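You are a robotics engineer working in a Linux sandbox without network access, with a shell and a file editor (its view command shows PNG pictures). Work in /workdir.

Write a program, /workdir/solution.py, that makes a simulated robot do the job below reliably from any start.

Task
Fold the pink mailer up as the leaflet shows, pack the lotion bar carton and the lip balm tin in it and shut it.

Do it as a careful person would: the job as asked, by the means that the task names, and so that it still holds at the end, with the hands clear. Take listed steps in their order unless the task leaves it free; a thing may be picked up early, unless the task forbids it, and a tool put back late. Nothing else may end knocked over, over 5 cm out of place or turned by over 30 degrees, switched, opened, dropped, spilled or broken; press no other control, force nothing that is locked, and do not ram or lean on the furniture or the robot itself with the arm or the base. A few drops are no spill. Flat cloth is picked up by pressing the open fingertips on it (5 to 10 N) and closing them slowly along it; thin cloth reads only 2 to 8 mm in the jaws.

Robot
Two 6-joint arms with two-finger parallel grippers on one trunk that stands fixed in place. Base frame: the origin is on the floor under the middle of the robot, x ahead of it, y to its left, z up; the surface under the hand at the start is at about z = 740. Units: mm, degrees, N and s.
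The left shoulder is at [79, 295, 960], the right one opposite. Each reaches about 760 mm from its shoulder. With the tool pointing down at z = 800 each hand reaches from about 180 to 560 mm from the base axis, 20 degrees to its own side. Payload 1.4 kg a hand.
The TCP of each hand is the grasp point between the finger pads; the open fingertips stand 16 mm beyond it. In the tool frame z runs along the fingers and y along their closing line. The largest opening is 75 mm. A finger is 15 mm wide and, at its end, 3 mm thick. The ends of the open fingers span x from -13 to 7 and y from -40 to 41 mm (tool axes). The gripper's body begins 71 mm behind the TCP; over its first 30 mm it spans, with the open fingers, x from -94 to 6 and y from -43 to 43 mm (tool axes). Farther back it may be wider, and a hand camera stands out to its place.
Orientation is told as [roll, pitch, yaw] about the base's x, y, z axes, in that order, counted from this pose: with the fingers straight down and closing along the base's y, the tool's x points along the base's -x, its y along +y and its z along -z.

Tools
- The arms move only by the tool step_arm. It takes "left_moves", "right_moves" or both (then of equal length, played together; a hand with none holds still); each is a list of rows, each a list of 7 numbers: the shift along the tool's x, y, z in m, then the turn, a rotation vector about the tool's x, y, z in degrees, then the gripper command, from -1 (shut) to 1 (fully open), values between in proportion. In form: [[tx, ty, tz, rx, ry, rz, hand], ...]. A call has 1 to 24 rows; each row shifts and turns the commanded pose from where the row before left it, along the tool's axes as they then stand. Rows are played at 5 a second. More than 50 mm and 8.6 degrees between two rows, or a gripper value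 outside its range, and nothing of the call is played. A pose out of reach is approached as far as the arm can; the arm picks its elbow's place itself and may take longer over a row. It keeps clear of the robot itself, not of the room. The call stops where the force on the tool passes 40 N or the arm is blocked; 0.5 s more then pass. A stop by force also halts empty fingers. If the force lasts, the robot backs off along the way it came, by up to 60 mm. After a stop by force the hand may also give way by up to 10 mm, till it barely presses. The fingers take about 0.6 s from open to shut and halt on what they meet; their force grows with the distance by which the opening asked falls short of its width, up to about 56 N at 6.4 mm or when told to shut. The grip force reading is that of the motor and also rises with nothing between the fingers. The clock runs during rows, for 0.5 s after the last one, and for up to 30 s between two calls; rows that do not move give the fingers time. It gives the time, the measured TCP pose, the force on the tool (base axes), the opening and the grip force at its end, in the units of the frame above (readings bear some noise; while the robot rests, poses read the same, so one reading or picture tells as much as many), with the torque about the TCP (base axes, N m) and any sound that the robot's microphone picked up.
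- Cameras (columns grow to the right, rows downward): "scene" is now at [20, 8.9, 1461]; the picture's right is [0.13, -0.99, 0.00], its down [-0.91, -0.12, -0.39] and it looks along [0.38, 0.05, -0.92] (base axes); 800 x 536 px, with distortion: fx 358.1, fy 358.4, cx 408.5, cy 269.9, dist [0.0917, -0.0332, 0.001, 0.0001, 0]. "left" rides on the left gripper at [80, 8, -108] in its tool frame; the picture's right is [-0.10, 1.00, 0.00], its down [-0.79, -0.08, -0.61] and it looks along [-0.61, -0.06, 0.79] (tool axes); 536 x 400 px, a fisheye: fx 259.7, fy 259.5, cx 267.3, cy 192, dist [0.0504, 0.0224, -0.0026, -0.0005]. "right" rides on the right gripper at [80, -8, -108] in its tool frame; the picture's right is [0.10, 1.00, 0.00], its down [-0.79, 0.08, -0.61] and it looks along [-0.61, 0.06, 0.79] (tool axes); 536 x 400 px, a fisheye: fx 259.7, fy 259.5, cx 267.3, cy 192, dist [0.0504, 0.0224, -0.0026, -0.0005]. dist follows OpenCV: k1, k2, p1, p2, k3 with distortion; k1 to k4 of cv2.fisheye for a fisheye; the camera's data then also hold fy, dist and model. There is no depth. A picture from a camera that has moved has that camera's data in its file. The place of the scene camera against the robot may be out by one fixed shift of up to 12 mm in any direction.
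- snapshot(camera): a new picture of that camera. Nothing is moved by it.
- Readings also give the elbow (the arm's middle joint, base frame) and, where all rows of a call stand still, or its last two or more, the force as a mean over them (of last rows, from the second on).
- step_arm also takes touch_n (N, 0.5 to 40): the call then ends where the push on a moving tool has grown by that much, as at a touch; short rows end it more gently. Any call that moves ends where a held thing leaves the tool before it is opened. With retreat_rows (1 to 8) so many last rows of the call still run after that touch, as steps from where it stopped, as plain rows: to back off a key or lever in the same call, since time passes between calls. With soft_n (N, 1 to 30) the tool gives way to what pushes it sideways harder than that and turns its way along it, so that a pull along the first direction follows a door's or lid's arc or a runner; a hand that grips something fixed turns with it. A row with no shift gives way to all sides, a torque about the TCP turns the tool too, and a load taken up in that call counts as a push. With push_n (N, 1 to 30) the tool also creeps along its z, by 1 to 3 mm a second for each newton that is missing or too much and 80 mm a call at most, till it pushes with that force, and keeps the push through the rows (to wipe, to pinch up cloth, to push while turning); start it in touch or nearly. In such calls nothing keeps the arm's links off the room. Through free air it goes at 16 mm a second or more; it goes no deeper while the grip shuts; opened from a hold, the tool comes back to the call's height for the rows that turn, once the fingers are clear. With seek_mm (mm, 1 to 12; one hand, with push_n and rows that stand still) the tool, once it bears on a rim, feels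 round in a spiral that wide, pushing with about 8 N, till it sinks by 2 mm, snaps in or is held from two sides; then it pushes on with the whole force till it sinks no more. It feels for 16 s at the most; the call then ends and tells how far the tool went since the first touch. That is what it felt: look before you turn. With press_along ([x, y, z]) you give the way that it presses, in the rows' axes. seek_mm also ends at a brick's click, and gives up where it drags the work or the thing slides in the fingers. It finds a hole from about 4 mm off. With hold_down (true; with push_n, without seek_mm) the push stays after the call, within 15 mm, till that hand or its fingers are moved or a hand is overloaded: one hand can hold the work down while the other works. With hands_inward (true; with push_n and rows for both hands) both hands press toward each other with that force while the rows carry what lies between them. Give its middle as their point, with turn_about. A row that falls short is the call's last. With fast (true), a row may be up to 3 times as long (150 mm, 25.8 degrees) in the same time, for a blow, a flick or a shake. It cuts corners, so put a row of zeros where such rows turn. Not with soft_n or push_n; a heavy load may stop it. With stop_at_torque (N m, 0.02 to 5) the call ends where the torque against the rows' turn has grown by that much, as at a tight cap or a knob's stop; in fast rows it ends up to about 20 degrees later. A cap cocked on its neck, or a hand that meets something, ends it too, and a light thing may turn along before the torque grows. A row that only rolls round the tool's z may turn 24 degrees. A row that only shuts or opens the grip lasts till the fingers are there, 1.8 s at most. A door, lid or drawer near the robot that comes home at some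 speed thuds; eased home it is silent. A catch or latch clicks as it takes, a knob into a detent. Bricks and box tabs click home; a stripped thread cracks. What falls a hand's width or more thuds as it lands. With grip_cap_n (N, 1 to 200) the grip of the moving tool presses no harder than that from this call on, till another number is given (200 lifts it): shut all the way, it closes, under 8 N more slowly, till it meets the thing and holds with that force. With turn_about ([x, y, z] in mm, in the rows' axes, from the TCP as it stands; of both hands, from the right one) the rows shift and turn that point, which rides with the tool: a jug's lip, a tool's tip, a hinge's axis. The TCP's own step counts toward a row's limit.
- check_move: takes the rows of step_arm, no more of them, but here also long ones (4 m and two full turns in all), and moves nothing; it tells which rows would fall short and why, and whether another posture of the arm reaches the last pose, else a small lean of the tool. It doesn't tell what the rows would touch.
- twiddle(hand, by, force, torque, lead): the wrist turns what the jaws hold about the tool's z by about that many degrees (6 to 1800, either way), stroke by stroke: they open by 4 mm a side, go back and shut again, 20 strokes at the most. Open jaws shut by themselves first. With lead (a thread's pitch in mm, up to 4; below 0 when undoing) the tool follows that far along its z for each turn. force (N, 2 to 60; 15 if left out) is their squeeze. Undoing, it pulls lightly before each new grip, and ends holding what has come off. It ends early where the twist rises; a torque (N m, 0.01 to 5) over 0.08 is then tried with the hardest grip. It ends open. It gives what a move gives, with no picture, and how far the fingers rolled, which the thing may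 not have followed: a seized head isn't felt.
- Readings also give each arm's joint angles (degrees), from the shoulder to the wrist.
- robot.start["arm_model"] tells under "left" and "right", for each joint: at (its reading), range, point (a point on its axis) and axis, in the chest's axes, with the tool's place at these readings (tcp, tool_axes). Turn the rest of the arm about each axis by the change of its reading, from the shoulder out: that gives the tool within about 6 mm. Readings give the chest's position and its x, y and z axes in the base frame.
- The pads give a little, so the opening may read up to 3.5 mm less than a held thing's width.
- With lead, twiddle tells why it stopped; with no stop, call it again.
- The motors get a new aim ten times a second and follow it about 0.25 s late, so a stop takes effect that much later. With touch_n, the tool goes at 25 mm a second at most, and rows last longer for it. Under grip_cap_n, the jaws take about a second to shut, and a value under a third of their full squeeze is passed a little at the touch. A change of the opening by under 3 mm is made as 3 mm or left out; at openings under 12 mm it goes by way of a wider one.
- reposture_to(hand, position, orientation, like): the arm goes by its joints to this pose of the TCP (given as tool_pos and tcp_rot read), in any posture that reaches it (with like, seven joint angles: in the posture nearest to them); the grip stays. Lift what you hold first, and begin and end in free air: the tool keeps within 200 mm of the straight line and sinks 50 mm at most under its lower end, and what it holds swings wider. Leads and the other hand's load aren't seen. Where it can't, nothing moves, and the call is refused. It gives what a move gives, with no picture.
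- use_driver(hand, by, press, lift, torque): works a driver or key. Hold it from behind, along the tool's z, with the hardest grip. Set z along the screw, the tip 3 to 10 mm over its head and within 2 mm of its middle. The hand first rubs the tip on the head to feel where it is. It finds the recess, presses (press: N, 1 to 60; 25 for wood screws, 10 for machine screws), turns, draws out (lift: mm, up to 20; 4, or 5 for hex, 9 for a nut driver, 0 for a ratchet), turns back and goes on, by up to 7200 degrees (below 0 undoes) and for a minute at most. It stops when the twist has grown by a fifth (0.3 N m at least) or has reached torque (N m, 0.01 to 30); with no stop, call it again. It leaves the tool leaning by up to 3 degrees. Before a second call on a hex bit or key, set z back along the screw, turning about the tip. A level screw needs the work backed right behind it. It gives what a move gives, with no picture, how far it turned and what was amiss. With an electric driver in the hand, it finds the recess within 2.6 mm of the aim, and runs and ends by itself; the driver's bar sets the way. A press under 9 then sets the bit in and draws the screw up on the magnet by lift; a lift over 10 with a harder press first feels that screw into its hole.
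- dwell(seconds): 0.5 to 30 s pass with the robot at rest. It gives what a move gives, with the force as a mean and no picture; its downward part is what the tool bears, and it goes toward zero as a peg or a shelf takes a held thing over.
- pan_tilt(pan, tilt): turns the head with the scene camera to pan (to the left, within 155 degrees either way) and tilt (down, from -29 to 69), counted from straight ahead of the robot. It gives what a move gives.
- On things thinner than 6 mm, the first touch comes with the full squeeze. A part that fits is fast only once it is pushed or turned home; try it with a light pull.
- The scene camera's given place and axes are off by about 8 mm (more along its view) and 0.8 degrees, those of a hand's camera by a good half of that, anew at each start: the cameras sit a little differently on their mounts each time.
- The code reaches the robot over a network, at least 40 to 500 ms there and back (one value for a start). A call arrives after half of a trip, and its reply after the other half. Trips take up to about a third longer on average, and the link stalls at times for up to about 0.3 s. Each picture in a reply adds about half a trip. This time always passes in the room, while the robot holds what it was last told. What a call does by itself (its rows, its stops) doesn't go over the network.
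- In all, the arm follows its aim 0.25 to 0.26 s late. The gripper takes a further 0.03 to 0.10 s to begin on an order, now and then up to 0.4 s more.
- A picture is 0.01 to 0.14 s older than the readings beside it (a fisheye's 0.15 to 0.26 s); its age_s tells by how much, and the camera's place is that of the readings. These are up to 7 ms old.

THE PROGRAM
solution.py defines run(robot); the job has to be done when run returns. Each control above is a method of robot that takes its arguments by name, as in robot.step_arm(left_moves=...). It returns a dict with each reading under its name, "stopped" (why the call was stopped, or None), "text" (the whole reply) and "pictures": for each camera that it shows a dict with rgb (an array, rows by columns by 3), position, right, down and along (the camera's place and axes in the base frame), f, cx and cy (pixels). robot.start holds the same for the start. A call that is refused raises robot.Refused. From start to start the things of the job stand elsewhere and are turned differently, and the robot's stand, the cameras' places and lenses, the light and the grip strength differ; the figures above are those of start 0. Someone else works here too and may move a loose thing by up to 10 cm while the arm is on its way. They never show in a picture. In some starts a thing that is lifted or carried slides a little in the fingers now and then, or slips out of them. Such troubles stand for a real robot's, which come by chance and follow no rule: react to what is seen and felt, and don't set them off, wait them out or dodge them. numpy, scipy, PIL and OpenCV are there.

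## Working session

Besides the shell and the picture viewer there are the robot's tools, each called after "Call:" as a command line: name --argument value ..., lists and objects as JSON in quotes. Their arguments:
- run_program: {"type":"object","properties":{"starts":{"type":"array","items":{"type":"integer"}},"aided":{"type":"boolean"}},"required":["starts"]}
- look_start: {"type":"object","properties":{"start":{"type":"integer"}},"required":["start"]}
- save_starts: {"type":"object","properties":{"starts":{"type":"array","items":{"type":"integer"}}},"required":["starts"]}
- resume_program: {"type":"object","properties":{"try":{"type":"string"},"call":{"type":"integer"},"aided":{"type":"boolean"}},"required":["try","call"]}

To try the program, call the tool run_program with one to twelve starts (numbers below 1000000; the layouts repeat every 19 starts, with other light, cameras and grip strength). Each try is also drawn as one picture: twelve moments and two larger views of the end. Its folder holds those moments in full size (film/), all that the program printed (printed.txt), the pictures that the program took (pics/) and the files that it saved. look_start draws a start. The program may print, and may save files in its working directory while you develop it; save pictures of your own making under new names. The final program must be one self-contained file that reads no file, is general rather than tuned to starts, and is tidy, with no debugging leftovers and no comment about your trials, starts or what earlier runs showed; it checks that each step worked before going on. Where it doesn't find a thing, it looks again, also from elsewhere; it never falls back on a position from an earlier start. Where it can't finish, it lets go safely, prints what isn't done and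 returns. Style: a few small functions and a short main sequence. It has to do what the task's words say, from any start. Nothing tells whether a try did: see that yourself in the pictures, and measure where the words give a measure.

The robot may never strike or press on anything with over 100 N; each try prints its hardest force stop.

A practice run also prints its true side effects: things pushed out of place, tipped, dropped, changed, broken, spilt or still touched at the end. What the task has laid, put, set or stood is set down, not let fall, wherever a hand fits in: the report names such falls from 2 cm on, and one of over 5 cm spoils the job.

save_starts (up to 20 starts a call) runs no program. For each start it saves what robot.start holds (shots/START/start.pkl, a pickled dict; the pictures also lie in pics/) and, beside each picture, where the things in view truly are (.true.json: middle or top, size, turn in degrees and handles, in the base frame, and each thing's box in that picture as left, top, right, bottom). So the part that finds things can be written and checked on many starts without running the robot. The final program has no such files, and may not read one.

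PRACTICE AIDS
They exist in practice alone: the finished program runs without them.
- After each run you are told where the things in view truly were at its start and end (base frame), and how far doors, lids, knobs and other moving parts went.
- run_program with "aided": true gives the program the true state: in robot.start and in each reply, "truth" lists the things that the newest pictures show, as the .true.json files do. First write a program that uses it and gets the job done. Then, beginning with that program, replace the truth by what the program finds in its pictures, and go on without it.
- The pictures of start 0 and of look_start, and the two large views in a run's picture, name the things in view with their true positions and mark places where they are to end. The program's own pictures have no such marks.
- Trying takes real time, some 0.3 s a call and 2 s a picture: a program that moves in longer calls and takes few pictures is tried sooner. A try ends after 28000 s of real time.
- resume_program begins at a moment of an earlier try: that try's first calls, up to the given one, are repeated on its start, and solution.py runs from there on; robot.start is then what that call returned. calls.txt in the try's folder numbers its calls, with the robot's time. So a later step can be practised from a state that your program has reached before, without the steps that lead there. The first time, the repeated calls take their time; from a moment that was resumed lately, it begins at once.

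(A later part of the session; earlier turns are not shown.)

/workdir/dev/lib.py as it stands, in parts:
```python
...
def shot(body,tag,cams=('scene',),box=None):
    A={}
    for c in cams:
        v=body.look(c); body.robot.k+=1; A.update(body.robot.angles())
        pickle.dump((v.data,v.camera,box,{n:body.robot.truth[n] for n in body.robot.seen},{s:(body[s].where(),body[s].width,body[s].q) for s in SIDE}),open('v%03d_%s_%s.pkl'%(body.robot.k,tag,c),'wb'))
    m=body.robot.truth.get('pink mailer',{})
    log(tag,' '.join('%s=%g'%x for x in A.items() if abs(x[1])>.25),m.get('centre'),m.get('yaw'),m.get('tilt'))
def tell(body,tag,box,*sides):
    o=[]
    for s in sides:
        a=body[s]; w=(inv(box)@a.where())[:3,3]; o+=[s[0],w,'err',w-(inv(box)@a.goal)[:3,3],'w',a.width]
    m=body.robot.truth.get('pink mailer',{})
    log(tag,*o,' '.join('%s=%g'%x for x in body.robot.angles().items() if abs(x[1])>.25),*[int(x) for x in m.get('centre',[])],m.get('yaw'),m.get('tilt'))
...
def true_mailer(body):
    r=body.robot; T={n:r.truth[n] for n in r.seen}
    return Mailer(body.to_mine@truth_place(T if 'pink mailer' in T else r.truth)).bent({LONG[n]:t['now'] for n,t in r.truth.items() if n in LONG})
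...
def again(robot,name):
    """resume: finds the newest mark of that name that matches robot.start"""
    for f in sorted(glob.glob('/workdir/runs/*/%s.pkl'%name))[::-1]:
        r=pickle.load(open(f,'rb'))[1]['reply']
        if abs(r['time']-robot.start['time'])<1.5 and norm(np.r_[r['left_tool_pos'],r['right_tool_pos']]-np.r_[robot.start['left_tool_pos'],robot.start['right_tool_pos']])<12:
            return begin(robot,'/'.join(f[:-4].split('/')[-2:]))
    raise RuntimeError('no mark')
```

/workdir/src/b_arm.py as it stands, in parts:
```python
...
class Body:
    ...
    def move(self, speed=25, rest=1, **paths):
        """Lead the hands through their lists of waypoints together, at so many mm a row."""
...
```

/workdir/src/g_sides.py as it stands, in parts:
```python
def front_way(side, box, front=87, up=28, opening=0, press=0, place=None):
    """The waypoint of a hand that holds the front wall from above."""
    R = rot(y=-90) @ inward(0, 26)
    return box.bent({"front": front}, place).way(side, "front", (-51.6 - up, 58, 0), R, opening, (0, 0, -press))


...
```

```bash
cd /workdir; cat dev/lib.py dev/preview.py dev/sheet.py /tmp/t.py; ls runs | tail -15
```

```text
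"""dev loader: all of src plus helpers"""
import glob,pickle,sys,os,time
for _f in sorted(glob.glob('/workdir/src/*.py')): exec(compile(open(_f).read(),_f,'exec'))
np.set_printoptions(precision=1,suppress=True,linewidth=170)
_out=[None]
def log(*a):
    a=[round(float(x),2) if isinstance(x,(float,np.floating)) else x for x in a]
    print(*a,file=_out[0] or sys.stdout,flush=True)
SHORT={'front wall':'F','back wall':'B','lid':'lid','tuck flap':'tuck'}
for _s in SIDE:
    for _a,_b in (('front ear','fe'),('back ear','be'),('outer wall','o'),('wall top','t'),('inner wall','i'),('lid wing','w')): SHORT[_s+' '+_a]=_s[0].upper()+_b
class Spy:
    """records calls, truth and pictures"""
    def __init__(s,robot,n=0):
        s.r=robot; s.start=robot.start; s.Refused=robot.Refused; s.n=n; s.truth={}; s.seen=set(); s.note(robot.start); s.k=0
    def note(s,r):
        if 'truth' in r:
            s.seen=set()
            for t in r['truth']:
                n=t['name'].replace('pink mailer ',''); n=SHORT.get(n,n); s.truth[n]=t; s.seen.add(n)
    def __getattr__(s,name):
        def call(**k):
            s.n+=1; r=getattr(s.r,name)(**k); s.note(r)
            for l in r['text'].splitlines():
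                if any(w in l for w in ('sound','click','thud','heard','short','reach')): log('  TEXT',l)
            return r
        return call
    def angles(s): return {n:round(s.truth[n]['now'],1) for n in SHORT.values() if n in s.seen}
def begin(robot,state=None):
    _out[0]=open('out.txt','w')
    if state is None:
        spy=Spy(robot); body=Body(spy); return body,None
    n,d,extra=pickle.load(open(glob.glob('/workdir/runs/'+state.replace('/','*/')+'.pkl')[0],'rb'))
    body=Body.__new__(Body); body.__dict__.update(d); body.robot=Spy(robot,n)
    for a in body.arms.values(): a.force=np.r_[a.force,np.zeros(6)][:6]
    return body,extra
def mark(body,name,extra=None):
    d={k:v for k,v in body.__dict__.items() if k!='robot'}
    pickle.dump((body.robot.n,d,extra),open(name+'.pkl','wb')); log('MARK',name,'call',body.robot.n,'t',body.reply['time'])
def shot(body,tag,cams=('scene',),box=None):
    A={}
    for c in cams:
        v=body.look(c); body.robot.k+=1; A.update(body.robot.angles())
        pickle.dump((v.data,v.camera,box,{n:body.robot.truth[n] for n in body.robot.seen},{s:(body[s].where(),body[s].width,body[s].q) for s in SIDE}),open('v%03d_%s_%s.pkl'%(body.robot.k,tag,c),'wb'))
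    m=body.robot.truth.get('pink mailer',{})
    log(tag,' '.join('%s=%g'%x for x in A.items() if abs(x[1])>.25),m.get('centre'),m.get('yaw'),m.get('tilt'))
def tell(body,tag,box,*sides):
    o=[]
    for s in sides:
        a=body[s]; w=(inv(box)@a.where())[:3,3]; o+=[s[0],w,'err',w-(inv(box)@a.goal)[:3,3],'w',a.width]
    m=body.robot.truth.get('pink mailer',{})
    log(tag,*o,' '.join('%s=%g'%x for x in body.robot.angles().items() if abs(x[1])>.25),*[int(x) for x in m.get('centre',[])],m.get('yaw'),m.get('tilt'))
def low(p,R,w):
    """tip pose with the lower finger's end at p"""
    y=R[:,1]*-np.sign(R[2,1]); return pose(np.array(p,float)-y*(w/2+1.5),R)
def track_flat(body,side,blank):
    view=body.look(side)
    for reach in (25,12,6,3):
        points, pixels, across = outline_edges(view, blank, reach)
        local = apply(inv(blank), points)
        fit = least_squares(lambda x: edge_misses(view, (apply(blank @ slide(x), local), pixels, across), None), np.zeros(3), loss="cauchy", f_scale=reach / 4)
        blank = blank @ slide(fit.x)
    return blank
def true_box(body):
    m=body.robot.truth['pink mailer']; return pose([*m['centre'][:2],740],rot(z=m['yaw']+90))
def est_force(a,M):
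    """force that the tip puts on things, mailer frame"""
    q=a.q; here=apply(forward(a.side,q),TIP)
    L=np.array([apply(forward(a.side,q+d),TIP)-here for d in np.eye(6)*.1])/np.radians(100)
    fr=a.drag*a.usual_friction(q)
    t=(inverse(a.side,a.sent)-q+a.droop-fr*a.way)*a.STIFFNESS; w=1/(fr*a.STIFFNESS)
    return M[:3,:3].T@np.linalg.lstsq(L*w[:,None],t*w,rcond=None)[0]
LONG={'F':'front','B':'back','lid':'lid','tuck':'tuck'}
for _s in SIDE:
    for _a,_b in (('front ear','fe'),('back ear','be'),('outer','o'),('top','t'),('inner','i'),('wing','w')): LONG[_s[0].upper()+_b]=_s+' '+_a
def layouts():
    import json
    o=[]
    for k in range(19):
        T={t['name']:t for t in json.load(open(glob.glob(f'/workdir/shots/{k}/pics/*scene*.true.json')[0]))['things']}
        m=T['pink mailer']; o.append((pose([*m['centre'][:2],740],rot(z=m['yaw']+90)),T))
    return o
def truth_place(T):
    """base pose in the true frame from truth pivots"""
    m=T['pink mailer']; P=[((0,0,1.5),m['centre'])]
    for n,p in (('F',(-51.6,0)),('B',(51.6,0)),('Lo',(0,88.4)),('Ro',(0,-88.4))):
        if n in T: P.append(((*p,1.5),T[n]['pivot']))
    a,b=map(np.array,zip(*P)); yaw=m['yaw']+90
    f=least_squares(lambda x:np.r_[(apply(pose([x[0],x[1],740],rot(z=x[2])),a)-b)[:,:2].ravel(),x[2]-yaw],[*m['centre'][:2],yaw]).x
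    return pose([f[0],f[1],740],rot(z=f[2]))
def true_mailer(body):
    r=body.robot; T={n:r.truth[n] for n in r.seen}
    return Mailer(body.to_mine@truth_place(T if 'pink mailer' in T else r.truth)).bent({LONG[n]:t['now'] for n,t in r.truth.items() if n in LONG})
def link(body,M,start):
    import json
    T={SHORT.get(t['name'].replace('pink mailer ',''),t['name']):t for t in json.load(open(glob.glob(f'/workdir/shots/{start}/pics/*scene*.true.json')[0]))['things']}
    body.to_mine=M@inv(truth_place(T))
def fresh(robot):
    body,_=begin(robot)
    for side in SIDE: body.reposture(side,parked(side))
    M=locate_blank(body); body.to_mine=M@inv(truth_place(body.robot.truth))
    shot(body,'flat',('scene',),M)
    for side in SIDE:
        shots=survey(body,side); pickle.dump((body[side],[(v.data,q,w) for v,q,w in shots],M),open('survey_%s.pkl'%side,'wb'))
        calibrate(body[side],shots,M)
    mark(body,'cal',M); return body,M
def quiet(f):
    def run(robot):
        try: f(robot)
        except Exception:
            import traceback; log(traceback.format_exc()[-900:])
    return run
def again(robot,name):
    """resume: finds the newest mark of that name that matches robot.start"""
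    for f in sorted(glob.glob('/workdir/runs/*/%s.pkl'%name))[::-1]:
        r=pickle.load(open(f,'rb'))[1]['reply']
        if abs(r['time']-robot.start['time'])<1.5 and norm(np.r_[r['left_tool_pos'],r['right_tool_pos']]-np.r_[robot.start['left_tool_pos'],robot.start['right_tool_pos']])<12:
            return begin(robot,'/'.join(f[:-4].split('/')[-2:]))
    raise RuntimeError('no mark')
"""offline kinematic preview with clearance report"""
import sys; sys.path.insert(0,'/workdir/dev')
import lib, kin
from lib import *
from scipy.spatial import cKDTree
SEC=np.array([(16,-3,7,2.5),(0,-19,6.5,5),(-20,-43,6.5,12),(-45,-75,6.5,27),(-62,-94,6.5,30),(-71,-94,6.5,30)],float)
def _finger():
    P=[]
    for z in np.r_[np.arange(16,-20,-3.),np.arange(-20,-72,-5.)]:
        a,b,t=[np.interp(-z,-SEC[:,0],SEC[:,i]) for i in (1,2,3)]
        for x in np.linspace(a,b,int((b-a)/4)+2):
            tt=2.5+(t-2.5)*min(1,(x-a)/(b-a)*2+.3)
            P+=[(x,0,z),(x,tt,z)]
        P+=[(b,y,z) for y in np.arange(0,t,4)]
    return np.array(P)
def _box(lo,hi,d=5):
    g=np.stack(np.meshgrid(*[np.linspace(a,b,int((b-a)/d)+2) for a,b in zip(lo,hi)],indexing='ij'),-1).reshape(-1,3)
    return g[((abs(g-lo)<1e-6)|(abs(g-hi)<1e-6)).any(1)]
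def _caps(a,b,r):
    a,b=np.array(a,float),np.array(b,float); d=unit(b-a); u=unit(np.cross(d,[.3,.5,.8])); v=np.cross(d,u); L=norm(b-a)
    return np.array([a+d*t+(u*np.cos(p)+v*np.sin(p))*np.sqrt(max(0,r*r-(t-np.clip(t,0,L))**2)) for t in np.arange(-r+2,L+r,10) for p in np.arange(0,6.28,.35)])
FING=_finger(); BODY=np.r_[_box([-94,-43,-101],[6,43,-71]),_caps([-44,0,-110],[-44,0,-166],33)]
CAM=np.r_[_box([64,-8,-124],[96,24,-92]),_box([6,0,-108],[66,16,-95])]
def parts(side,T,w):
    s=SIDE[side]; f=FING+[0,max(w,3)/2,0]; f=np.r_[f,f*[1,-1,1]]
    o={'tip':apply(T,f[f[:,2]>-8]),'finger':apply(T,f[f[:,2]<=-8]),'body':apply(T,BODY),'cam':apply(T,CAM*[1,s,1])}
    q=inverse(side,T)
    if not np.isnan(q).any():
        a,b,c,wr=kin.fk(side,q,True)[1]; o['arm']=np.r_[_caps(c,wr,36),_caps(b,c,36)]
    return o
def panel_dist(box,name,P):
    L=apply(inv(box.frame(name)),P); o=np.array(PANELS[name][2],float)
    m=(abs(L[:,2])<40)&(L[:,:2]>o.min(0)-40).all(1)&(L[:,:2]<o.max(0)+40).all(1)
    if not m.any(): return 40
    L=L[m]; e=np.roll(o,-1,0)-o; r=L[:,None,:2]-o; t=np.clip((r*e).sum(-1)/(e*e).sum(-1),0,1); d=norm(r-t[...,None]*e,axis=-1).min(1)
    ins=(((o[:,1]>L[:,1:2])!=(np.roll(o,-1,0)[:,1]>L[:,1:2]))&(r[...,0]<e[:,0]*r[...,1]/(e[:,1]+1e-9))).sum(1)%2==1
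    dist=np.where(ins,abs(L[:,2]),np.hypot(d,L[:,2]))-1.5
    cut=ins&(abs(L[:,2])<1.0)
    return -d[cut].max() if cut.any() else dist.min()
class Fake:
    Refused=Exception; n=0; k=0; truth={}; seen=set()
    def __init__(s): s.start=pickle.load(open('/workdir/shots/3/start.pkl','rb'))
    def angles(s): return {}
class Preview(Body):
    def __init__(s):
        super().__init__(Fake()); s.box=None; s.worst={}; s.frames=[]; s.reply={'time':0}; s.quiet=False; s.total={}
        for side,a in s.arms.items():
            a.errors=a.errors*0; a.goal=parked(side)@pose(TIP); a.sent=parked(side); a.q=a.joints_for(a.goal); a.cmd=a.sent
            def row(tip,force,opening,trim=0,a=a):
                try: a.cmd=Arm.row(a,tip,force,opening,trim)
                except Failed: s.note(a.side[0]+' REACH',-99,0); a.goal,a.force,a.opening=tip,force,opening; return a.cmd
                if np.isnan(a.cmd).any(): a.way=np.zeros(6); a.cmd=tip@pose(-TIP)
                s.check(a); return a.cmd
            a.row=row; a.where=lambda a=a:a.goal
        PV[0]=s
    def note(s,k,v,lim):
        if v<lim: s.worst[k]=min(s.worst.get(k,99),v)
    def check(s,a):
        c=a.side[0]; o=s[OTHER[a.side]]; q=a.joints_for(a.goal); qc=q+a.give(q,a.force)
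        for j in range(6): s.note('%s J%d'%(c,j+1),min(min(q[j],qc[j])-(LIMITS[j,0] if j!=2 else 20),LIMITS[j,1]-max(q[j],qc[j])),10)
        P=parts(a.side,a.goal@pose(-TIP),a.opening); C=np.concatenate(list(parts(a.side,a.cmd,a.opening).values())); A=np.concatenate(list(P.values()))
        for k in ('finger','body','cam'): s.note(c+' '+k+'/table',P[k][:,2].min()-TABLE,10)
        for tag,X in (('',A),('*',C)): s.note(c+' plate'+tag,np.hypot(np.maximum(X[:,0]-158,0),np.maximum(abs(X[:,2]-883)-10,0)).min(),35)
        for tag,X,T in (('',A,o.goal@pose(-TIP)),('*',C,o.cmd)):
            s.note('hands'+tag,cKDTree(X[::2]).query(np.concatenate(list(parts(o.side,T,o.opening).values()))[::2],distance_upper_bound=70)[0].min(),55)
        s.note('far',-A[A[:,2]<1000,0].max() if (A[:,2]<1000).any() else 0,-570)
        if s.box is not None:
            for arm in (a,o):
                PP=P if arm is a else parts(o.side,o.goal@pose(-TIP),o.opening)
                for k,X in PP.items():
                    for n in PANELS: s.note('%s %s/%s'%(arm.side[0],k,n),panel_dist(s.box,n,X),{'tip':-1,'finger':-.5}.get(k,8))
    def play(s,aims,**k):
        for side in aims[0]:
            a=s[side]; q=a.joints_for(a.goal); a.sent=a.cmd; a.width=max(a.opening,3)
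            if not np.isnan(q).any(): a.q=q
    def settle(s,*a,**k): pass
    def cap_grip(s,*a,**k): pass
    def report(s,tag):
        if not s.quiet: print('%-14s'%str(tag),', '.join('%s %d'%x for x in s.worst.items()))
        for k,v in s.worst.items(): s.total[k]=min(v,s.total.get(k,99))
        s.worst={}; s.frames.append((str(tag),s.box,{k:(a.goal,a.opening) for k,a in s.arms.items()}))
    def draw(s,pat='',views=((-140,30),),cols=4,path='/tmp/p.png'):
        import re; from scipy.spatial import ConvexHull
        o=[]
        for tag,box,hands in s.frames:
            if not re.search(pat,tag): continue
            for az,el in views:
                im=np.full((300,400,3),255,np.uint8); V=np.array([[-sin(az),cos(az),0],[cos(az)*sin(el),sin(az)*sin(el),-cos(el)],[cos(az)*cos(el),sin(az)*cos(el),sin(el)]]); c=box.place[:3,3]+[0,0,80]
                P=[];C=[]
                for n,(_,_,ol) in PANELS.items():
                    ol=np.array(ol,float); m=np.zeros((600,600),np.uint8); cv2.fillPoly(m,[np.int32(ol+300)],1); cv2.polylines(m,[np.int32(ol+300)],True,2); y,x=np.nonzero(m)
                    F=box.frame(n); P.append(apply(F,np.c_[x-300,y-300,0*x])); C.append(np.where(m[y,x][:,None]==2,[90,0,0],np.array([255,170,190])*(.65+.35*abs(F[:3,2]@[.3,.5,.81]))))
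                for side,(T,w) in hands.items():
                    for k,X in parts(side,T@pose(-TIP),w).items():
                        for d in ((0,0),(1.2,0),(0,1.2),(1.2,1.2)): P.append(X+V[0]*d[0]+V[1]*d[1]); C.append(np.tile({'tip':[255,0,0],'finger':[0,0,0],'body':[90,90,160],'cam':[0,150,0],'arm':[170,170,170]}[k],(len(X),1)))
                P=(np.concatenate(P)-c)@V.T; C=np.concatenate(C); i=np.argsort(P[:,2]); u=np.int32(P[i,:2]*.8+[200,150]); m=(u>=0).all(1)&(u<[400,300]).all(1); im[u[m,1],u[m,0]]=C[i][m]
                cv2.putText(im,tag,(3,14),0,.5,(0,0,255),1); o.append(im)
        while len(o)%cols: o.append(o[0]*0)
        cv2.imwrite(path,np.vstack([np.hstack(o[i:i+cols]) for i in range(0,len(o),cols)])[...,::-1])
PV=[None]
_way=Mailer.way
def way(self,*a,**k):
    w=_way(self,*a,**k); w.box=self.bent({}); return w
Mailer.way=way
_tow=Way.toward
def toward(self,other,t):
    b=getattr(other,'box',None); s=PV[0]
    if b is not None:
        if not hasattr(self,'box'): self.box=s.box or b
        a=self.box; s.box=Mailer(between(a.place,b.place,t),{k:a.angles[k]*(1-t)+b.angles[k]*t for k in a.angles})
    return _tow(self,other,t)
Way.toward=toward

def _tell(body,tag,*a):
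    if not tag.startswith(' '): body.report(tag)
lib.tell=_tell; lib.shot=lambda *a,**k:None; lib.mark=lambda *a,**k:None
"""sheet.py RUN [pattern] [cols]: contact sheet of saved views"""
import sys; sys.path.insert(0,'/workdir/dev')
from lib import *
import re
d=glob.glob('/workdir/runs/%s*'%sys.argv[1])[0]; pat=sys.argv[2] if len(sys.argv)>2 else ''; cols=int(sys.argv[3]) if len(sys.argv)>3 else 4
o=[]; W,H=(400,300) if cols>3 else (536,400)
for f in sorted(glob.glob(d+'/v*.pkl')):
    if not re.search(pat,os.path.basename(f)): continue
    data,cam,box,*_=pickle.load(open(f,'rb')); im=data['rgb']
    if 'scene' in f:
        x,y=View(data,cam).project(apply(box,[20,0,40]) if box is not None else [400,0,780]).astype(int); im=im[max(0,y-90):y+90,x-120:x+120]
    im=cv2.resize(im,(W,H),interpolation=cv2.INTER_CUBIC); cv2.putText(im,os.path.basename(f)[1:-4],(3,14),0,.5,(0,0,255),1); o.append(im)
while len(o)%cols: o.append(o[0]*0)
cv2.imwrite('/tmp/a.png',np.vstack([np.hstack(o[i:i+cols]) for i in range(0,len(o),cols)])[...,::-1])
import sys; sys.path.insert(0,'/workdir/dev')
from preview import *
b=Preview(); b.sounds=''; box=b.box=Mailer(pose([440,0,TABLE])); S,O='left','right'
box.grip = mirrored(S, pose([184, 50, 0], ahead(90, -38))); b.move(left=lid_way(box,75,10)); b.worst={}
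stand_back(b,S,box); break_front(b,S,box); release_lid(b,S); b.report('free'); stand_front(b,O,box)
let_go(b,S); b.report('let go'); b.frames=[]
take_front(b,O,box)
for e in EAR_SWEEPS: fold_ear(b,S,box,e)
roll_wall(b,S,box); lock_wall(b,S,box)
b.draw(cols=4)
048_start7
049_start0
049_start15
049_start7
049_start8
050_start0
050_start7
051_start7
052_start7
053_start7
054_start7
055_start7
056_start7
057_start7
058_start7
```

```bash
cd /workdir; python dev/sheet.py 058 '' 4; sed -E 's/ [A-Za-z]+=-?[01](\.[0-9])?\b//g; s/  +/ /g' runs/058_start7/out.txt | cut -c1-170 | tail -60
```

```text
 sweep 146 141 f 8.3 l [-102.1 -58.6 -6.4] err [-6.1 -3.6 -3.4] w 0.0 F=142.9 B=80.9 lid=-15.2 Lfe=-12.8 Lbe=-7.2 Rfe=-12.8 Rbe=-7.2 440 1 741 -93.0 0
 sweep 146 143 f 9.0 l [-101.8 -58.8 -5.2] err [-5.8 -3.8 -2.2] w 0.0 F=144.1 B=80.9 lid=-15.2 Lfe=-15.3 Lbe=-7.2 Rfe=-15.3 Rbe=-7.2 440 1 741 -93.0 0
F146 l [-12.9 -58.8 33.9] err [ 3.6 -3.8 5.1] w 0.0 F=144.1 B=80.9 lid=-15.2 Lfe=-15.3 Lbe=-7.2 Rfe=-15.3 Rbe=-7.2 440 1 741 -93.0 0
F free l [-72.2 -58.7 116.6] err [ 7.3 -3.2 4.4] w 0.0 F=83.3 B=80.9 lid=-15.2 Lfe=-2.4 Rfe=-2.4 Rbe=-7.2 440 1 742 -93.0 0
front F=83.3 B=80.9 lid=-15.2 Lfe=-2.4 Rfe=-2.4 Rbe=-7.2 [440.0, 1.0, 742.0] -93.0 0
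MARK front call 131 t 231.6
F held l [-51.5 58.7 30.8] err [1.6 0.7 1.4] w 2.2 F=86.5 B=80.7 Lfe=-2.4 Lbe=-7.2 Rfe=-2.4 Rbe=-7.2 439 1 742 -93.0 0
held F=86.5 B=80.7 Lfe=-2.4 Lbe=-7.2 Rfe=-2.4 Rbe=-7.2 [439.0, 1.0, 742.0] -93.0 0
MARK held call 138 t 241.5
front ear start r [ -76.1 -114.8 21. ] err [-4.1 5.2 4.2] w 0.0 F=86.6 B=80.7 lid=-15.3 Lfe=-2.4 Lbe=-7.2 Rfe=-2.4 Rbe=-7.2 439 1 742 -93.0 0
 sweep 0 -1 f 0.0 r [ -71.2 -123.5 -4. ] err [-3.2 1.5 -1. ] w 0.0 F=86.6 B=80.7 lid=-15.3 Lfe=-2.4 Lbe=-7.2 Rbe=-7.2 439 1 742 -93.0 0
 sweep 23 14 f 0.2 r [ -66.8 -123.3 -8.6] err [ 1.2 1.7 -5.6] w 0.0 F=86.6 B=80.7 Lfe=-2.4 Lbe=-7.2 Rfe=15.7 Rbe=-7.2 439 1 742 -93.0 0
 sweep 39 34 f 1.3 r [ -67.2 -123. -6.6] err [ 1.2 1.6 -3.3] w 0.0 F=86.5 B=80.7 Lfe=-2.4 Lbe=-7.2 Rfe=37.8 Rbe=-7.2 440 2 742 -93.0 0
 sweep 59 73 f 2.0 r [ -78.1 -128. 4. ] err [-8.1 -4.9 9. ] w 0.0 F=86.5 B=80.7 Lfe=-2.4 Lbe=-7.2 Rfe=75.1 Rbe=-7.2 440 2 742 -93.0 0
 sweep 98 92 f 0.2 r [ -72.9 -122.9 -9.7] err [-1. -1.8 -3.7] w 0.0 F=86.5 B=80.7 Lfe=-2.4 Lbe=-7.2 Rfe=98.1 Rbe=-7.2 440 2 742 -93.0 0
 sweep 117 111 f 0.9 r [ -72.2 -121.5 -10. ] err [-0.2 -0.5 -4. ] w 0.0 F=86.5 B=80.7 Lfe=-2.4 Lbe=-7.2 Rfe=116.2 Rbe=-7.2 440 2 742 -93.0 0
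 sweep 136 139 f 1.7 r [ -73.6 -121.2 -4. ] err [-1.6 -0.2 2. ] w 0.0 F=86.5 B=80.7 Lfe=-2.4 Lbe=-7.2 Rfe=141.7 Rbe=-7.2 440 2 742 -93.0 0
 sweep 160 160 f 1.3 r [ -72.9 -119.7 -5.7] err [-0.9 1.3 0.3] w 0.0 F=86.5 B=80.7 Lfe=-2.4 Lbe=-7.2 Rfe=159.2 Rbe=-7.2 440 2 742 -93.0 0
front ear r [-35.5 -54.4 23.7] err [-0.8 -1.2 0.9] w 0.0 F=86.5 B=80.7 Lfe=-2.4 Lbe=-7.2 Rfe=159.2 Rbe=-7.2 440 2 742 -93.0 0
frontear F=86.6 B=80.7 Lfe=-2.4 Lbe=-7.2 Rfe=83.7 Rbe=-7.2 [440.0, 1.0, 742.0] -93.0 0
MARK frontear call 150 t 259.3
back ear start r [ 86. -135.6 29.3] err [ 8.8 -18.2 1.1] w 0.0 F=86.7 B=77.2 Lfe=-2.4 Lbe=-7.2 Rfe=83.7 Rbe=-16.4 440 3 742 -92.0 0
 sweep -7 -28 f 0.0 r [ 82.9 -139.5 -17.4] err [ 5.1 -14.5 -14.4] w 0.0 F=86.6 B=77 Lfe=-2.4 Lbe=-7.2 Rfe=83.7 Rbe=-5.5 440 3 741 -92.0 0
 sweep -3 -20 f 2.9 r [ 83.5 -138.9 -13.8] err [ 6. -13.9 -10.8] w 0.0 F=86.6 B=77.7 Lfe=-2.4 Lbe=-7.2 Rfe=83.7 440 3 741 -92.0 0
 sweep 4 -9 f 4.0 r [ 84.2 -136.4 -11.8] err [ 7.5 -11.4 -8.8] w 0.0 F=86.6 B=78.9 Lfe=-2.4 Lbe=-7.2 Rfe=83.7 Rbe=11.8 440 3 741 -92.0 0
 sweep 15 11 f 4.0 r [ 80.5 -135.8 -5.9] err [ 4.7 -10.8 -2.9] w 0.0 F=86.6 B=90.7 Lfe=-2.4 Lbe=-7.2 Rfe=83.7 Rbe=19.7 440 3 741 -92.0 0
 sweep 36 50 f 4.0 r [ 75.6 -132.2 6.1] err [ 1.7 -7.3 9.2] w 0.0 F=86.7 B=93 Lfe=-2.4 Lbe=-7.2 Rfe=83.7 Rbe=53.8 440 3 742 -92.0 0
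 sweep 75 78 f 2.1 r [ 74.3 -121.4 -3.6] err [3.5 0.8 1.8] w 0.0 F=86.7 B=84 Lfe=-2.4 Lbe=-7.2 Rfe=83.7 Rbe=83.6 440 3 742 -92.0 0
 sweep 103 106 f 1.7 r [ 77.1 -120.3 -4.1] err [5.1 0.7 1.9] w 0.0 F=86.8 B=76.4 lid=-15.3 Lfe=-2.4 Lbe=-7.2 Rfe=83.7 Rbe=106.9 440 3 742 -92.0 0
 sweep 131 135 f 1.4 r [ 76.3 -120. -3.2] err [4.3 1. 2.8] w 0.0 F=86.8 B=72.6 lid=-15.4 Lfe=-2.4 Lbe=-7.2 Rfe=83.7 Rbe=130 440 3 742 -92.0 0
 sweep 160 158 f 0.8 r [ 73.2 -117.1 -6.8] err [ 1.2 3.9 -0.8] w 0.0 F=86.8 B=69 lid=-15.5 Lfe=-2.4 Lbe=-7.2 Rfe=83.7 Rbe=146 440 3 742 -92.0 0
back ear r [ 35.8 -57.1 24.3] err [ 0.7 -3.9 1.2] w 0.0 F=86.8 B=69 lid=-15.5 Lfe=-2.4 Lbe=-7.2 Rfe=83.7 Rbe=146 440 3 742 -92.0 0
backear F=86.8 B=68.8 Lfe=-2.4 Lbe=-7.2 Rfe=83.7 Rbe=75.2 [440.0, 3.0, 742.0] -92.0 0
MARK backear call 163 t 277.9
lifted l [-57.8 63.5 49.6] err [-2.1 4.2 -3.1] w 2.2 F=71.3 B=68.8 Lfe=-2.4 Lbe=-7.2 Rfe=83.7 Rbe=75.2 438 9 755 -92.0 11
under r [ -9.1 -205.9 19.3] err [-5.1 -5.7 -2.2] w 0.0 F=70.4 B=68.8 Lfe=-2.4 Lbe=-7.2 Rfe=83.6 Rbe=75.1 441 14 753 -91.0 11
lowered r [ -2.8 -204.9 22.3] err [ 1.2 -4.7 0.8] w 0.0 l [-46.4 64.4 30.7] err [6.7 6.4 1.2] w 2.2 F=86.6 B=69 Lfe=-2.4 Lbe=-7.2 Rfe=83.6 Rbe=75.1 Ro=7.9 Rt=5.4 Ri=4.9 4
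roll ((50, 8, 3), 42, 45, 0, 1) r [ -4.6 -153.3 90.1] err [-0.6 0. 0.3] w 0.0 F=86.7 B=69 Lfe=-2.4 Lbe=-7.2 Rfe=83.6 Rbe=75.1 Ro=46.4 Rt=8.6 Ri=7.7 447 10 742 -91.0 0
roll ((90, 55, 10), 25, 0, 50, 1.5) r [ -0.9 -78.5 85.4] err [3.1 8.9 6.7] w 51.5 F=86.8 B=69 Lfe=-2.4 Lbe=-7.2 Rfe=89.5 Rbe=90.6 Ro=89.9 Rt=43.7 Ri=19.5 447 10 741 -91.0
roll ((90, 90, 15), 16, 0, 34, 5) r [ -0.6 -76.8 67. ] err [3.4 7.2 6.8] w 33.2 F=86.8 B=68.9 Lfe=-2.4 Lbe=-7.2 Rfe=88.6 Rbe=86.8 Ro=83.8 Rt=76.5 Ri=24 447 10 741 -91.0 0
roll ((90, 90, 65), 27, 0, 22, 3) r [ 0.7 -76. 48.7] err [4.7 4.7 9.9] w 21.7 F=86.8 B=68.7 Lfe=-2.4 Lbe=-7.2 Rfe=89.2 Rbe=88.7 Ro=88.3 Rt=63.3 Ri=87.4 447 9 741 -91.0 0
rolled F=86.8 B=68.7 Lfe=-2.4 Lbe=-7.2 Rfe=89.2 Rbe=88.7 Ro=88.3 Rt=63.3 Ri=87.4 [447.0, 9.0, 741.0] -91.0 0
MARK rolled call 171 t 302.5
low r [ 19.3 -72.7 23.2] err [-4.7 12.3 0.7] w 36.3 F=86.8 B=68.6 lid=-16.2 Lfe=-2.4 Lbe=-7.2 Rfe=89.2 Rbe=88.7 Ro=88.3 Rt=59.4 Ri=90.7 447 9 742 -91.0 0
 STOP stopped in row 3 (right hand): the held thing left the tool; the commanded pose is now the measured one
pinch 24 r [ 23.3 -80. 24.1] err [-0.7 5. 2.6] w 23.2 F=86.7 B=68.5 lid=-16.3 Lfe=-2.4 Lbe=-7.2 Rfe=89.4 Rbe=89.1 Ro=89.2 Rt=56.7 Ri=105.4 447 9 741 -90.0 0
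pinch 16 r [ 23.2 -79.8 24.2] err [-0.8 5.2 2.7] w 23.2 F=86.7 B=68.4 lid=-16.3 Lfe=-2.4 Lbe=-7.2 Rfe=89.4 Rbe=89.1 Ro=89.2 Rt=56 Ri=106.3 447 9 741 -90.0 0
pinch 12 r [ 23.2 -79.6 24.2] err [-0.8 5.4 2.7] w 23.2 F=86.7 B=68.4 lid=-16.3 Lfe=-2.4 Lbe=-7.2 Rfe=89.4 Rbe=89.1 Ro=89.2 Rt=55.7 Ri=106.6 447 9 742 -90.0 0
pinch 9 r [ 23.4 -79.8 24.2] err [-0.6 5.2 2.7] w 23.2 F=86.7 B=68.3 lid=-16.3 Lfe=-2.4 Lbe=-7.2 Rfe=89.4 Rbe=89.1 Ro=89.2 Rt=55.6 Ri=106.7 447 9 742 -90.0 0
drag 0 r [ 26.7 -79. 21.2] err [1.7 6. 9.7] w 23.2 F=86.5 B=68.3 lid=-16.3 Lfe=-2.4 Lbe=-7.2 Rfe=89.4 Rbe=89.1 Ro=89.3 Rt=55.1 Ri=108 448 10 742 -90.0 0
drag 3 r [ 27.8 -79.1 19.8] err [2.8 5.9 8.3] w 23.2 F=86.4 B=68.2 lid=-16.3 Lfe=-2.4 Lbe=-7.2 Rfe=89.4 Rbe=89.2 Ro=89.3 Rt=55 Ri=108.7 449 10 742 -90.0 0
drag 6 r [ 28. -78.1 19.5] err [3. 6.9 8. ] w 23.6 F=86.4 B=68.1 lid=-16.3 Lfe=-2.4 Lbe=-7.2 Rfe=89.4 Rbe=89.1 Ro=89.3 Rt=54.4 Ri=108.9 449 10 742 -90.0 0
drag 9 r [ 28.7 -77.8 20. ] err [3.7 7.2 8.5] w 23.6 F=86.4 B=68.1 lid=-16.3 Lfe=-2.4 Lbe=-7.2 Rfe=89.4 Rbe=89.1 Ro=89.3 Rt=54.4 Ri=108.9 449 10 742 -90.0 0
press 5 r [ 28.2 -78.2 19. ] err [3.2 6.8 6.5] w 23.6 F=86.4 B=68 lid=-16.3 Lfe=-2.4 Lbe=-7.2 Rfe=89.4 Rbe=89.1 Ro=89.3 Rt=54.2 Ri=109.1 449 10 742 -90.0 0
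press 8 r [ 28.7 -77.9 19.6] err [3.7 7.1 7.1] w 23.6 F=86.4 B=67.9 lid=-16.3 Lfe=-2.4 Lbe=-7.2 Rfe=89.4 Rbe=89.1 Ro=89.3 Rt=54.2 Ri=109.2 449 10 742 -90.0 0
press 11 r [ 28.3 -78.2 19.5] err [3.3 6.8 7. ] w 23.2 F=86.4 B=67.9 lid=-16.3 Lfe=-2.4 Lbe=-7.2 Rfe=89.4 Rbe=89.1 Ro=89.3 Rt=54.1 Ri=109.3 449 10 742 -90.0 0
press 14 r [ 28.8 -78.2 20. ] err [3.8 6.8 7.5] w 23.2 F=86.4 B=67.8 lid=-16.3 Lfe=-2.4 Lbe=-7.2 Rfe=89.4 Rbe=89.1 Ro=89.3 Rt=54.2 Ri=109.4 449 10 742 -90.0 0
locked r [ 33.9 -64.6 167.9] err [33.9 20.4 81.4] w 39.7 F=84.7 B=66.7 lid=-17.7 Lfe=-2.4 Lbe=-7.2 Rfe=83.7 Rbe=75.2 Rt=39.9 Ri=66.6 455 9 744 -90.0 1
locked F=84.7 B=66.7 lid=-17.7 Lfe=-2.4 Lbe=-7.2 Rfe=83.7 Rbe=75.2 Rt=39.9 Ri=66.6 [455.0, 9.0, 744.0] -90.0 1
MARK locked call 190 t 327.6
```

View /tmp/a.png

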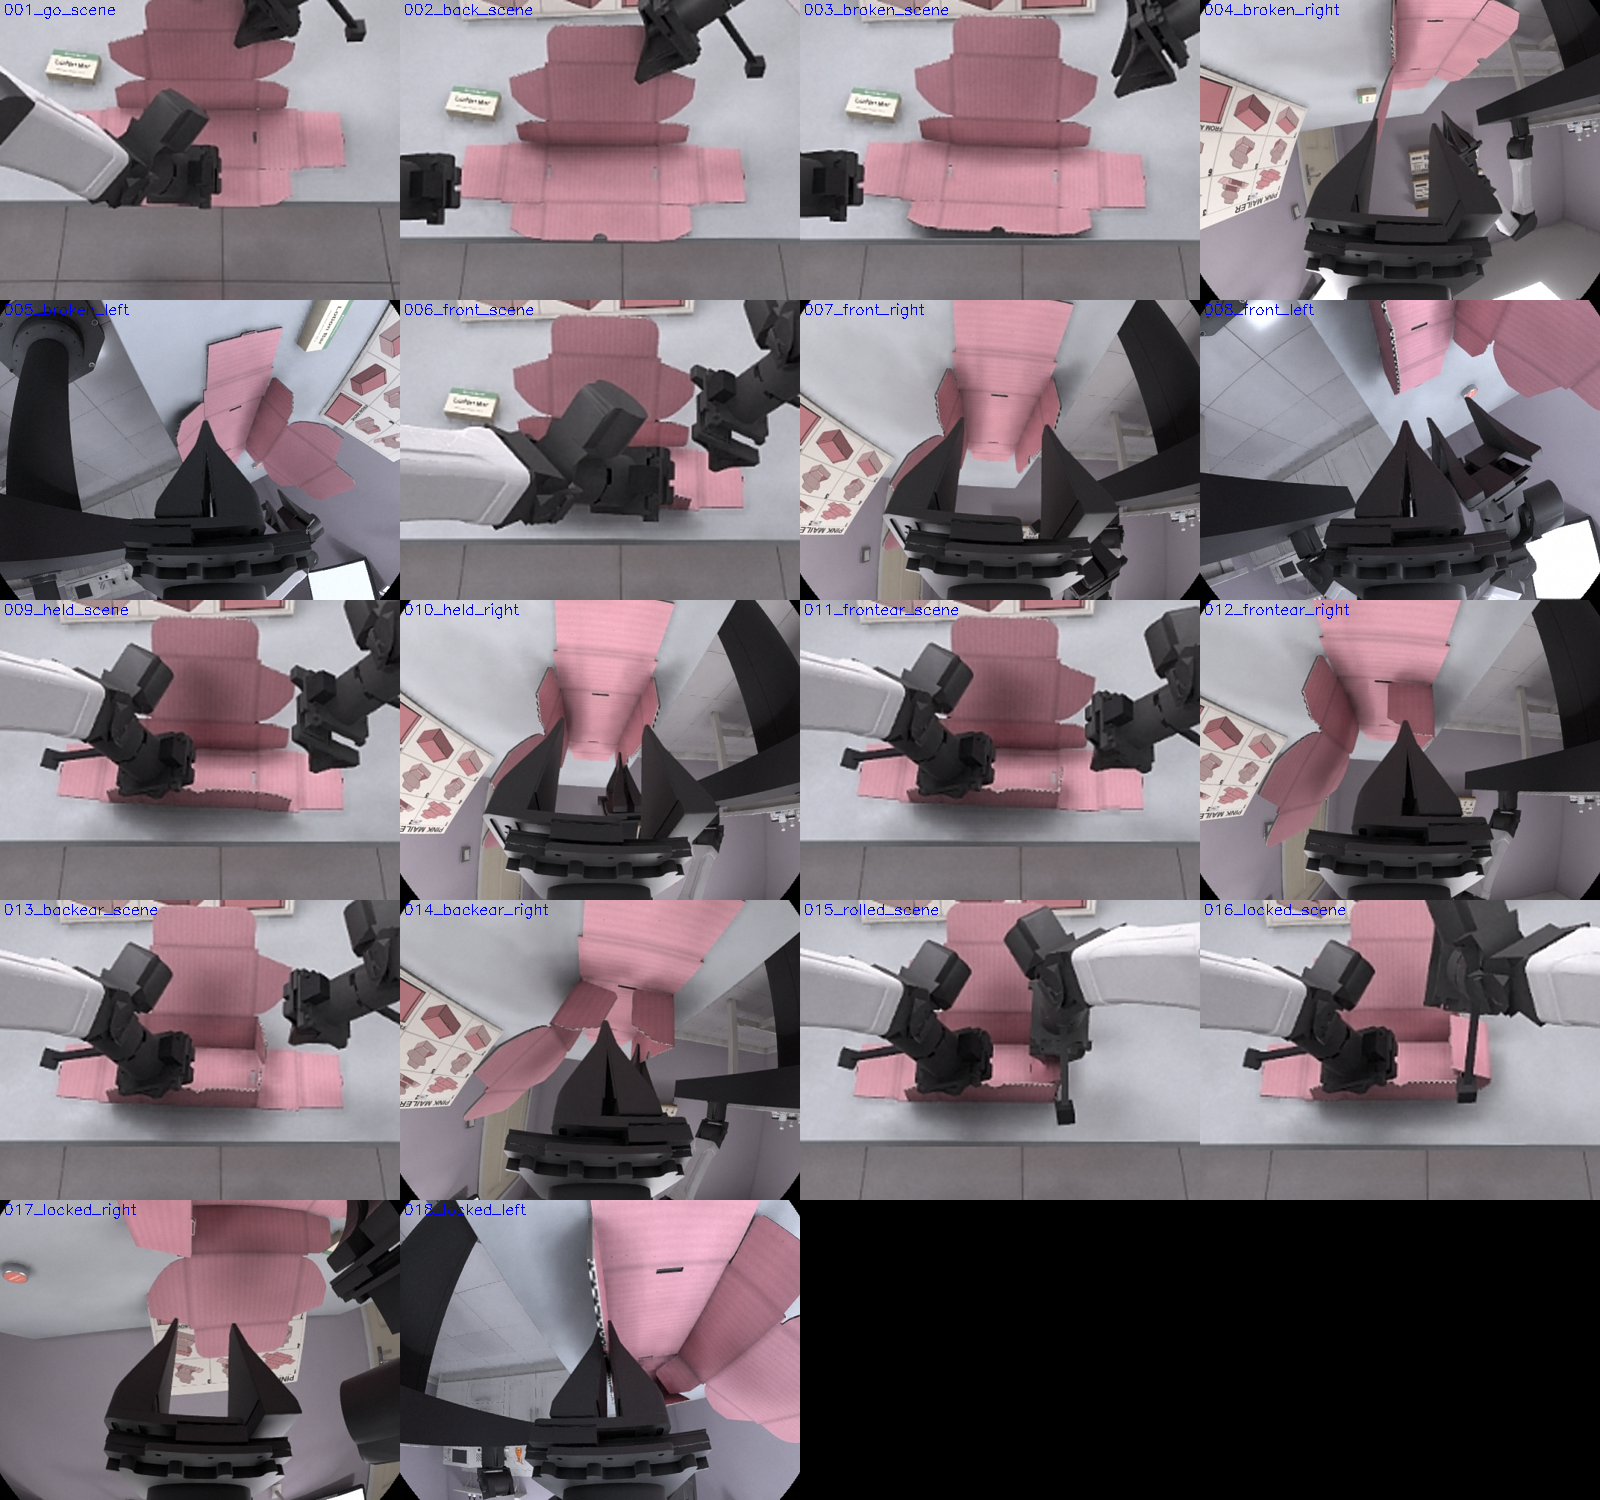

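```bash
cd /workdir; cat > solution.py <<'E'
import sys; sys.path.insert(0,'/workdir/dev')
from lib import *
@quiet
def run(robot):
    body,(box,S)=again(robot,'held'); O=OTHER[S]; shot(body,'go')
    for a in (76,97,66,97,108,118):
        body.move(**{O:front_way(O,box,a,press=14)},speed=4,rest=3); tell(body,'at %d'%a,box.place,O)
        b=78
        body.move(**{O:front_way(O,box,a,press=0)},speed=4)
        body.move(**{O:[front_way(O,box,a,28,50),front_way(O,box,b,28,50)]},speed=8,rest=3); shot(body,'free'); box.place=true_mailer(body).place
        f=body.robot.truth['F']['now']
        body.move(**{O:[front_way(O,box,f,28,50),front_way(O,box,f)]},rest=3); body.move(**{O:front_way(O,box,f,press=14)})
E
cat > /tmp/o.sh <<'E'
#!/bin/bash
# o.sh [n-th last run] : compact log
d=$(ls -d /workdir/runs/*|tail -${1:-1}|head -1); echo $d
sed -E 's/ [A-Za-z]+=-?[01](\.[0-9])?\b//g; s/  +/ /g; s/\[ /[/g; s/(=-?[0-9]+)\.[0-9]/\1/g' $d/out.txt | cut -c1-190
E
chmod +x /tmp/o.sh
```

```text
(no output)
```

Call:
resume_program --try "058_start7" --call 138 --aided true

```text
start 7: the program ran to its end; ended at 319 s after 37 calls; force stops 0; side effects: mailer front is still touched; picture: runs/059_start7/film.png
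truly, at the start (base frame, mm): pink mailer middle [451.0, -112.0, 741.0], turned -119.0 degrees; lotion bar carton middle [564.0, 212.0, 749.0], turned -99.0 degrees; pink mailer inside top [454.0, -114.0, 743.0], turned -119.0 degrees; lip balm tin middle [575.0, -368.0, 748.0], turned -84.0 degrees; pink mailer right inner wall middle [360.0, -274.0, 741.0], turned to -0.0 degrees (shut 90.0, open 0.0); pink mailer right wall top middle [376.0, -245.0, 741.0], turned to -0.0 degrees (shut 90.0, open 0.0); pink mailer right outer wall middle [393.0, -216.0, 741.0], turned to -0.0 degrees (shut 90.0, open 0.0); pink mailer right back ear middle [469.0, -245.0, 741.0], turned to 0.0 degrees (shut 90.0, open 0.0)
truly, at the end (base frame, mm): pink mailer middle [444.0, 3.0, 742.0], turned -93.0 degrees; pink mailer inside top [448.0, 3.0, 743.0], turned -93.0 degrees; lip balm tin middle [575.0, -368.0, 748.0], turned -84.0 degrees; pink mailer left front ear middle [393.0, 113.0, 770.0], turned to -2.4 degrees (shut 90.0, open 0.0); pink mailer front wall middle [389.0, 5.0, 771.0], turned to 82.5 degrees (shut 90.0, open 0.0); pink mailer left outer wall middle [450.0, 122.0, 742.0], turned to 0.0 degrees (shut 90.0, open 0.0); pink mailer right wall top middle [438.0, -150.0, 742.0], turned to -0.5 degrees (shut 90.0, open 0.0); pink mailer right inner wall middle [436.0, -183.0, 742.0], turned to 0.5 degrees (shut 90.0, open 0.0); pink mailer right front ear middle [384.0, -102.0, 770.0], turned to -2.4 degrees (shut 90.0, open 0.0); pink mailer right outer wall middle [439.0, -116.0, 742.0], turned to 0.1 degrees (shut 90.0, open 0.0); pink mailer right back ear middle [503.0, -107.0, 768.0], turned to -7.2 degrees (shut 90.0, open 0.0); pink mailer left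 wall top middle [451.0, 156.0, 742.0], turned to 0.0 degrees (shut 90.0, open 0.0); pink mailer right lid wing middle [538.0, -101.0, 841.0], turned to 1.0 degrees (shut 90.0, open 0.0); pink mailer left back ear middle [512.0, 107.0, 768.0], turned to -7.2 degrees (shut 90.0, open 0.0); pink mailer back wall middle [505.0, 0.0, 771.0], turned to 72.3 degrees (shut 90.0, open 0.0); pink mailer left inner wall middle [453.0, 189.0, 742.0], turned to -0.0 degrees (shut 90.0, open 0.0)
truly, parts that move: pink mailer right inner wall turns from 90 (shut) to 0 (open) degrees: -0 at the start, -0 to 0.6 on the way, 0.5 at the end; pink mailer right wall top turns from 90 (shut) to 0 (open) degrees: -0 at the start, -0.6 to -0 on the way, -0.5 at the end; pink mailer right outer wall turns from 90 (shut) to 0 (open) degrees: -0 at the start, -0 to 2.6 on the way, 0.1 at the end; pink mailer right back ear turns from 90 (shut) to 0 (open) degrees: 0 at the start, -19.4 to 0 on the way, -7.2 at the end; pink mailer front wall turns from 90 (shut) to 0 (open) degrees: 1.5 at the start, -0 to 144.1 on the way, 82.5 at the end; pink mailer right lid wing turns from 90 (shut) to 0 (open) degrees: 1.1 at the start, 1 to 1.1 on the way, 1 at the end; pink mailer lid turns from 90 (shut) to 0 (open) degrees: 9.3 at the start, -46.1 to 9.3 on the way, -15.2 at the end; pink mailer tuck flap turns from 90 (shut) to 0 (open) degrees: 0 at the start, 0 to 0 on the way, -0 at the end
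```

```bash
/tmp/o.sh
```

```text
/workdir/runs/059_start7
go F=86 B=80 Lfe=-2 Lbe=-7 Rfe=-2 Rbe=-7 [439.0, 1.0, 742.0] -93.0 0
at 76 l [-55.1 60.3 29.6] err [3.3 2.3 1. ] w 2.2 F=75 B=80 Lfe=-2 Lbe=-7 Rfe=-2 Rbe=-7 439 1 742 -93.0 0
free F=75 B=80 Lfe=-2 Lbe=-7 Rfe=-2 Rbe=-7 [438.0, 1.0, 741.0] -93.0 0
at 97 l [-47.7 58.5 31.3] err [0.5 0.5 2. ] w 2.2 F=97 B=80 Lfe=-2 Lbe=-7 Rfe=-2 Rbe=-7 437 1 742 -92.0 0
free F=83 B=79 Lfe=-2 Lbe=-7 Rfe=-2 Rbe=-7 [437.0, 1.0, 741.0] -92.0 0
at 66 l [-60.4 57.9 31.4] err [2.6 -0.1 4.3] w 2.2 F=64 B=79 Lfe=-2 Lbe=-7 Rfe=-2 Rbe=-7 438 1 742 -92.0 0
free F=66 B=79 Lfe=-2 Lbe=-7 Rfe=-2 Rbe=-7 [438.0, 1.0, 741.0] -92.0 0
at 97 l [-47.1 57.5 31.9] err [1.1 -0.5 2.6] w 2.2 F=97 B=78 Lfe=-2 Lbe=-7 Rfe=-2 Rbe=-7 437 1 742 -92.0 0
free F=83 B=78 Lfe=-2 Lbe=-7 Rfe=-2 Rbe=-7 [437.0, 1.0, 741.0] -92.0 0
at 108 l [-41.5 57.9 30.4] err [1.4 -0.1 2.3] w 2.2 F=107 B=78 Lfe=-2 Lbe=-7 Rfe=-2 Rbe=-7 438 2 742 -92.0 0
free F=83 B=78 Lfe=-2 Lbe=-7 Rfe=-2 Rbe=-7 [441.0, 2.0, 741.0] -93.0 0
at 118 l [-33.9 58. 31.6] err [4.5 0. 5.4] w 2.2 F=117 B=72 Lfe=-2 Lbe=-7 Rfe=-2 Rbe=-7 443 2 742 -93.0 0
free F=82 B=72 Lfe=-2 Lbe=-7 Rfe=-2 Rbe=-7 [443.0, 3.0, 741.0] -93.0 0
```

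```bash
cd /workdir; tail -22 runs/058_start7/calls.txt | cut -c1-260; ls runs/058_start7 | head -30; tail -5 runs/058_start7/printed.txt
```

```text
169 300.2 s step_arm
170 302.5 s step_arm
171 302.7 s snapshot
172 305.3 s step_arm
173 306.2 s step_arm
174 308.9 s step_arm
175 310.2 s step_arm
176 311.5 s step_arm
177 312.8 s step_arm
178 314.5 s step_arm
179 315.6 s step_arm
180 316.7 s step_arm
181 317.8 s step_arm
182 319.2 s step_arm
183 320.5 s step_arm
184 321.8 s step_arm
185 323.1 s step_arm
186 324.7 s step_arm
187 327.6 s step_arm
188 327.7 s snapshot
189 328.0 s snapshot
190 328.3 s snapshot
back.pkl
backear.pkl
broken.pkl
calls.txt
film
film.png
front.pkl
frontear.pkl
held.pkl
locked.pkl
out.txt
pics
printed.txt
rolled.pkl
solution.py
v001_go_scene.pkl
v002_back_scene.pkl
v003_broken_scene.pkl
v004_broken_right.pkl
v005_broken_left.pkl
v006_front_scene.pkl
v007_front_right.pkl
v008_front_left.pkl
v009_held_scene.pkl
v010_held_right.pkl
v011_frontear_scene.pkl
v012_frontear_right.pkl
v013_backear_scene.pkl
v014_backear_right.pkl
v015_rolled_scene.pkl
```

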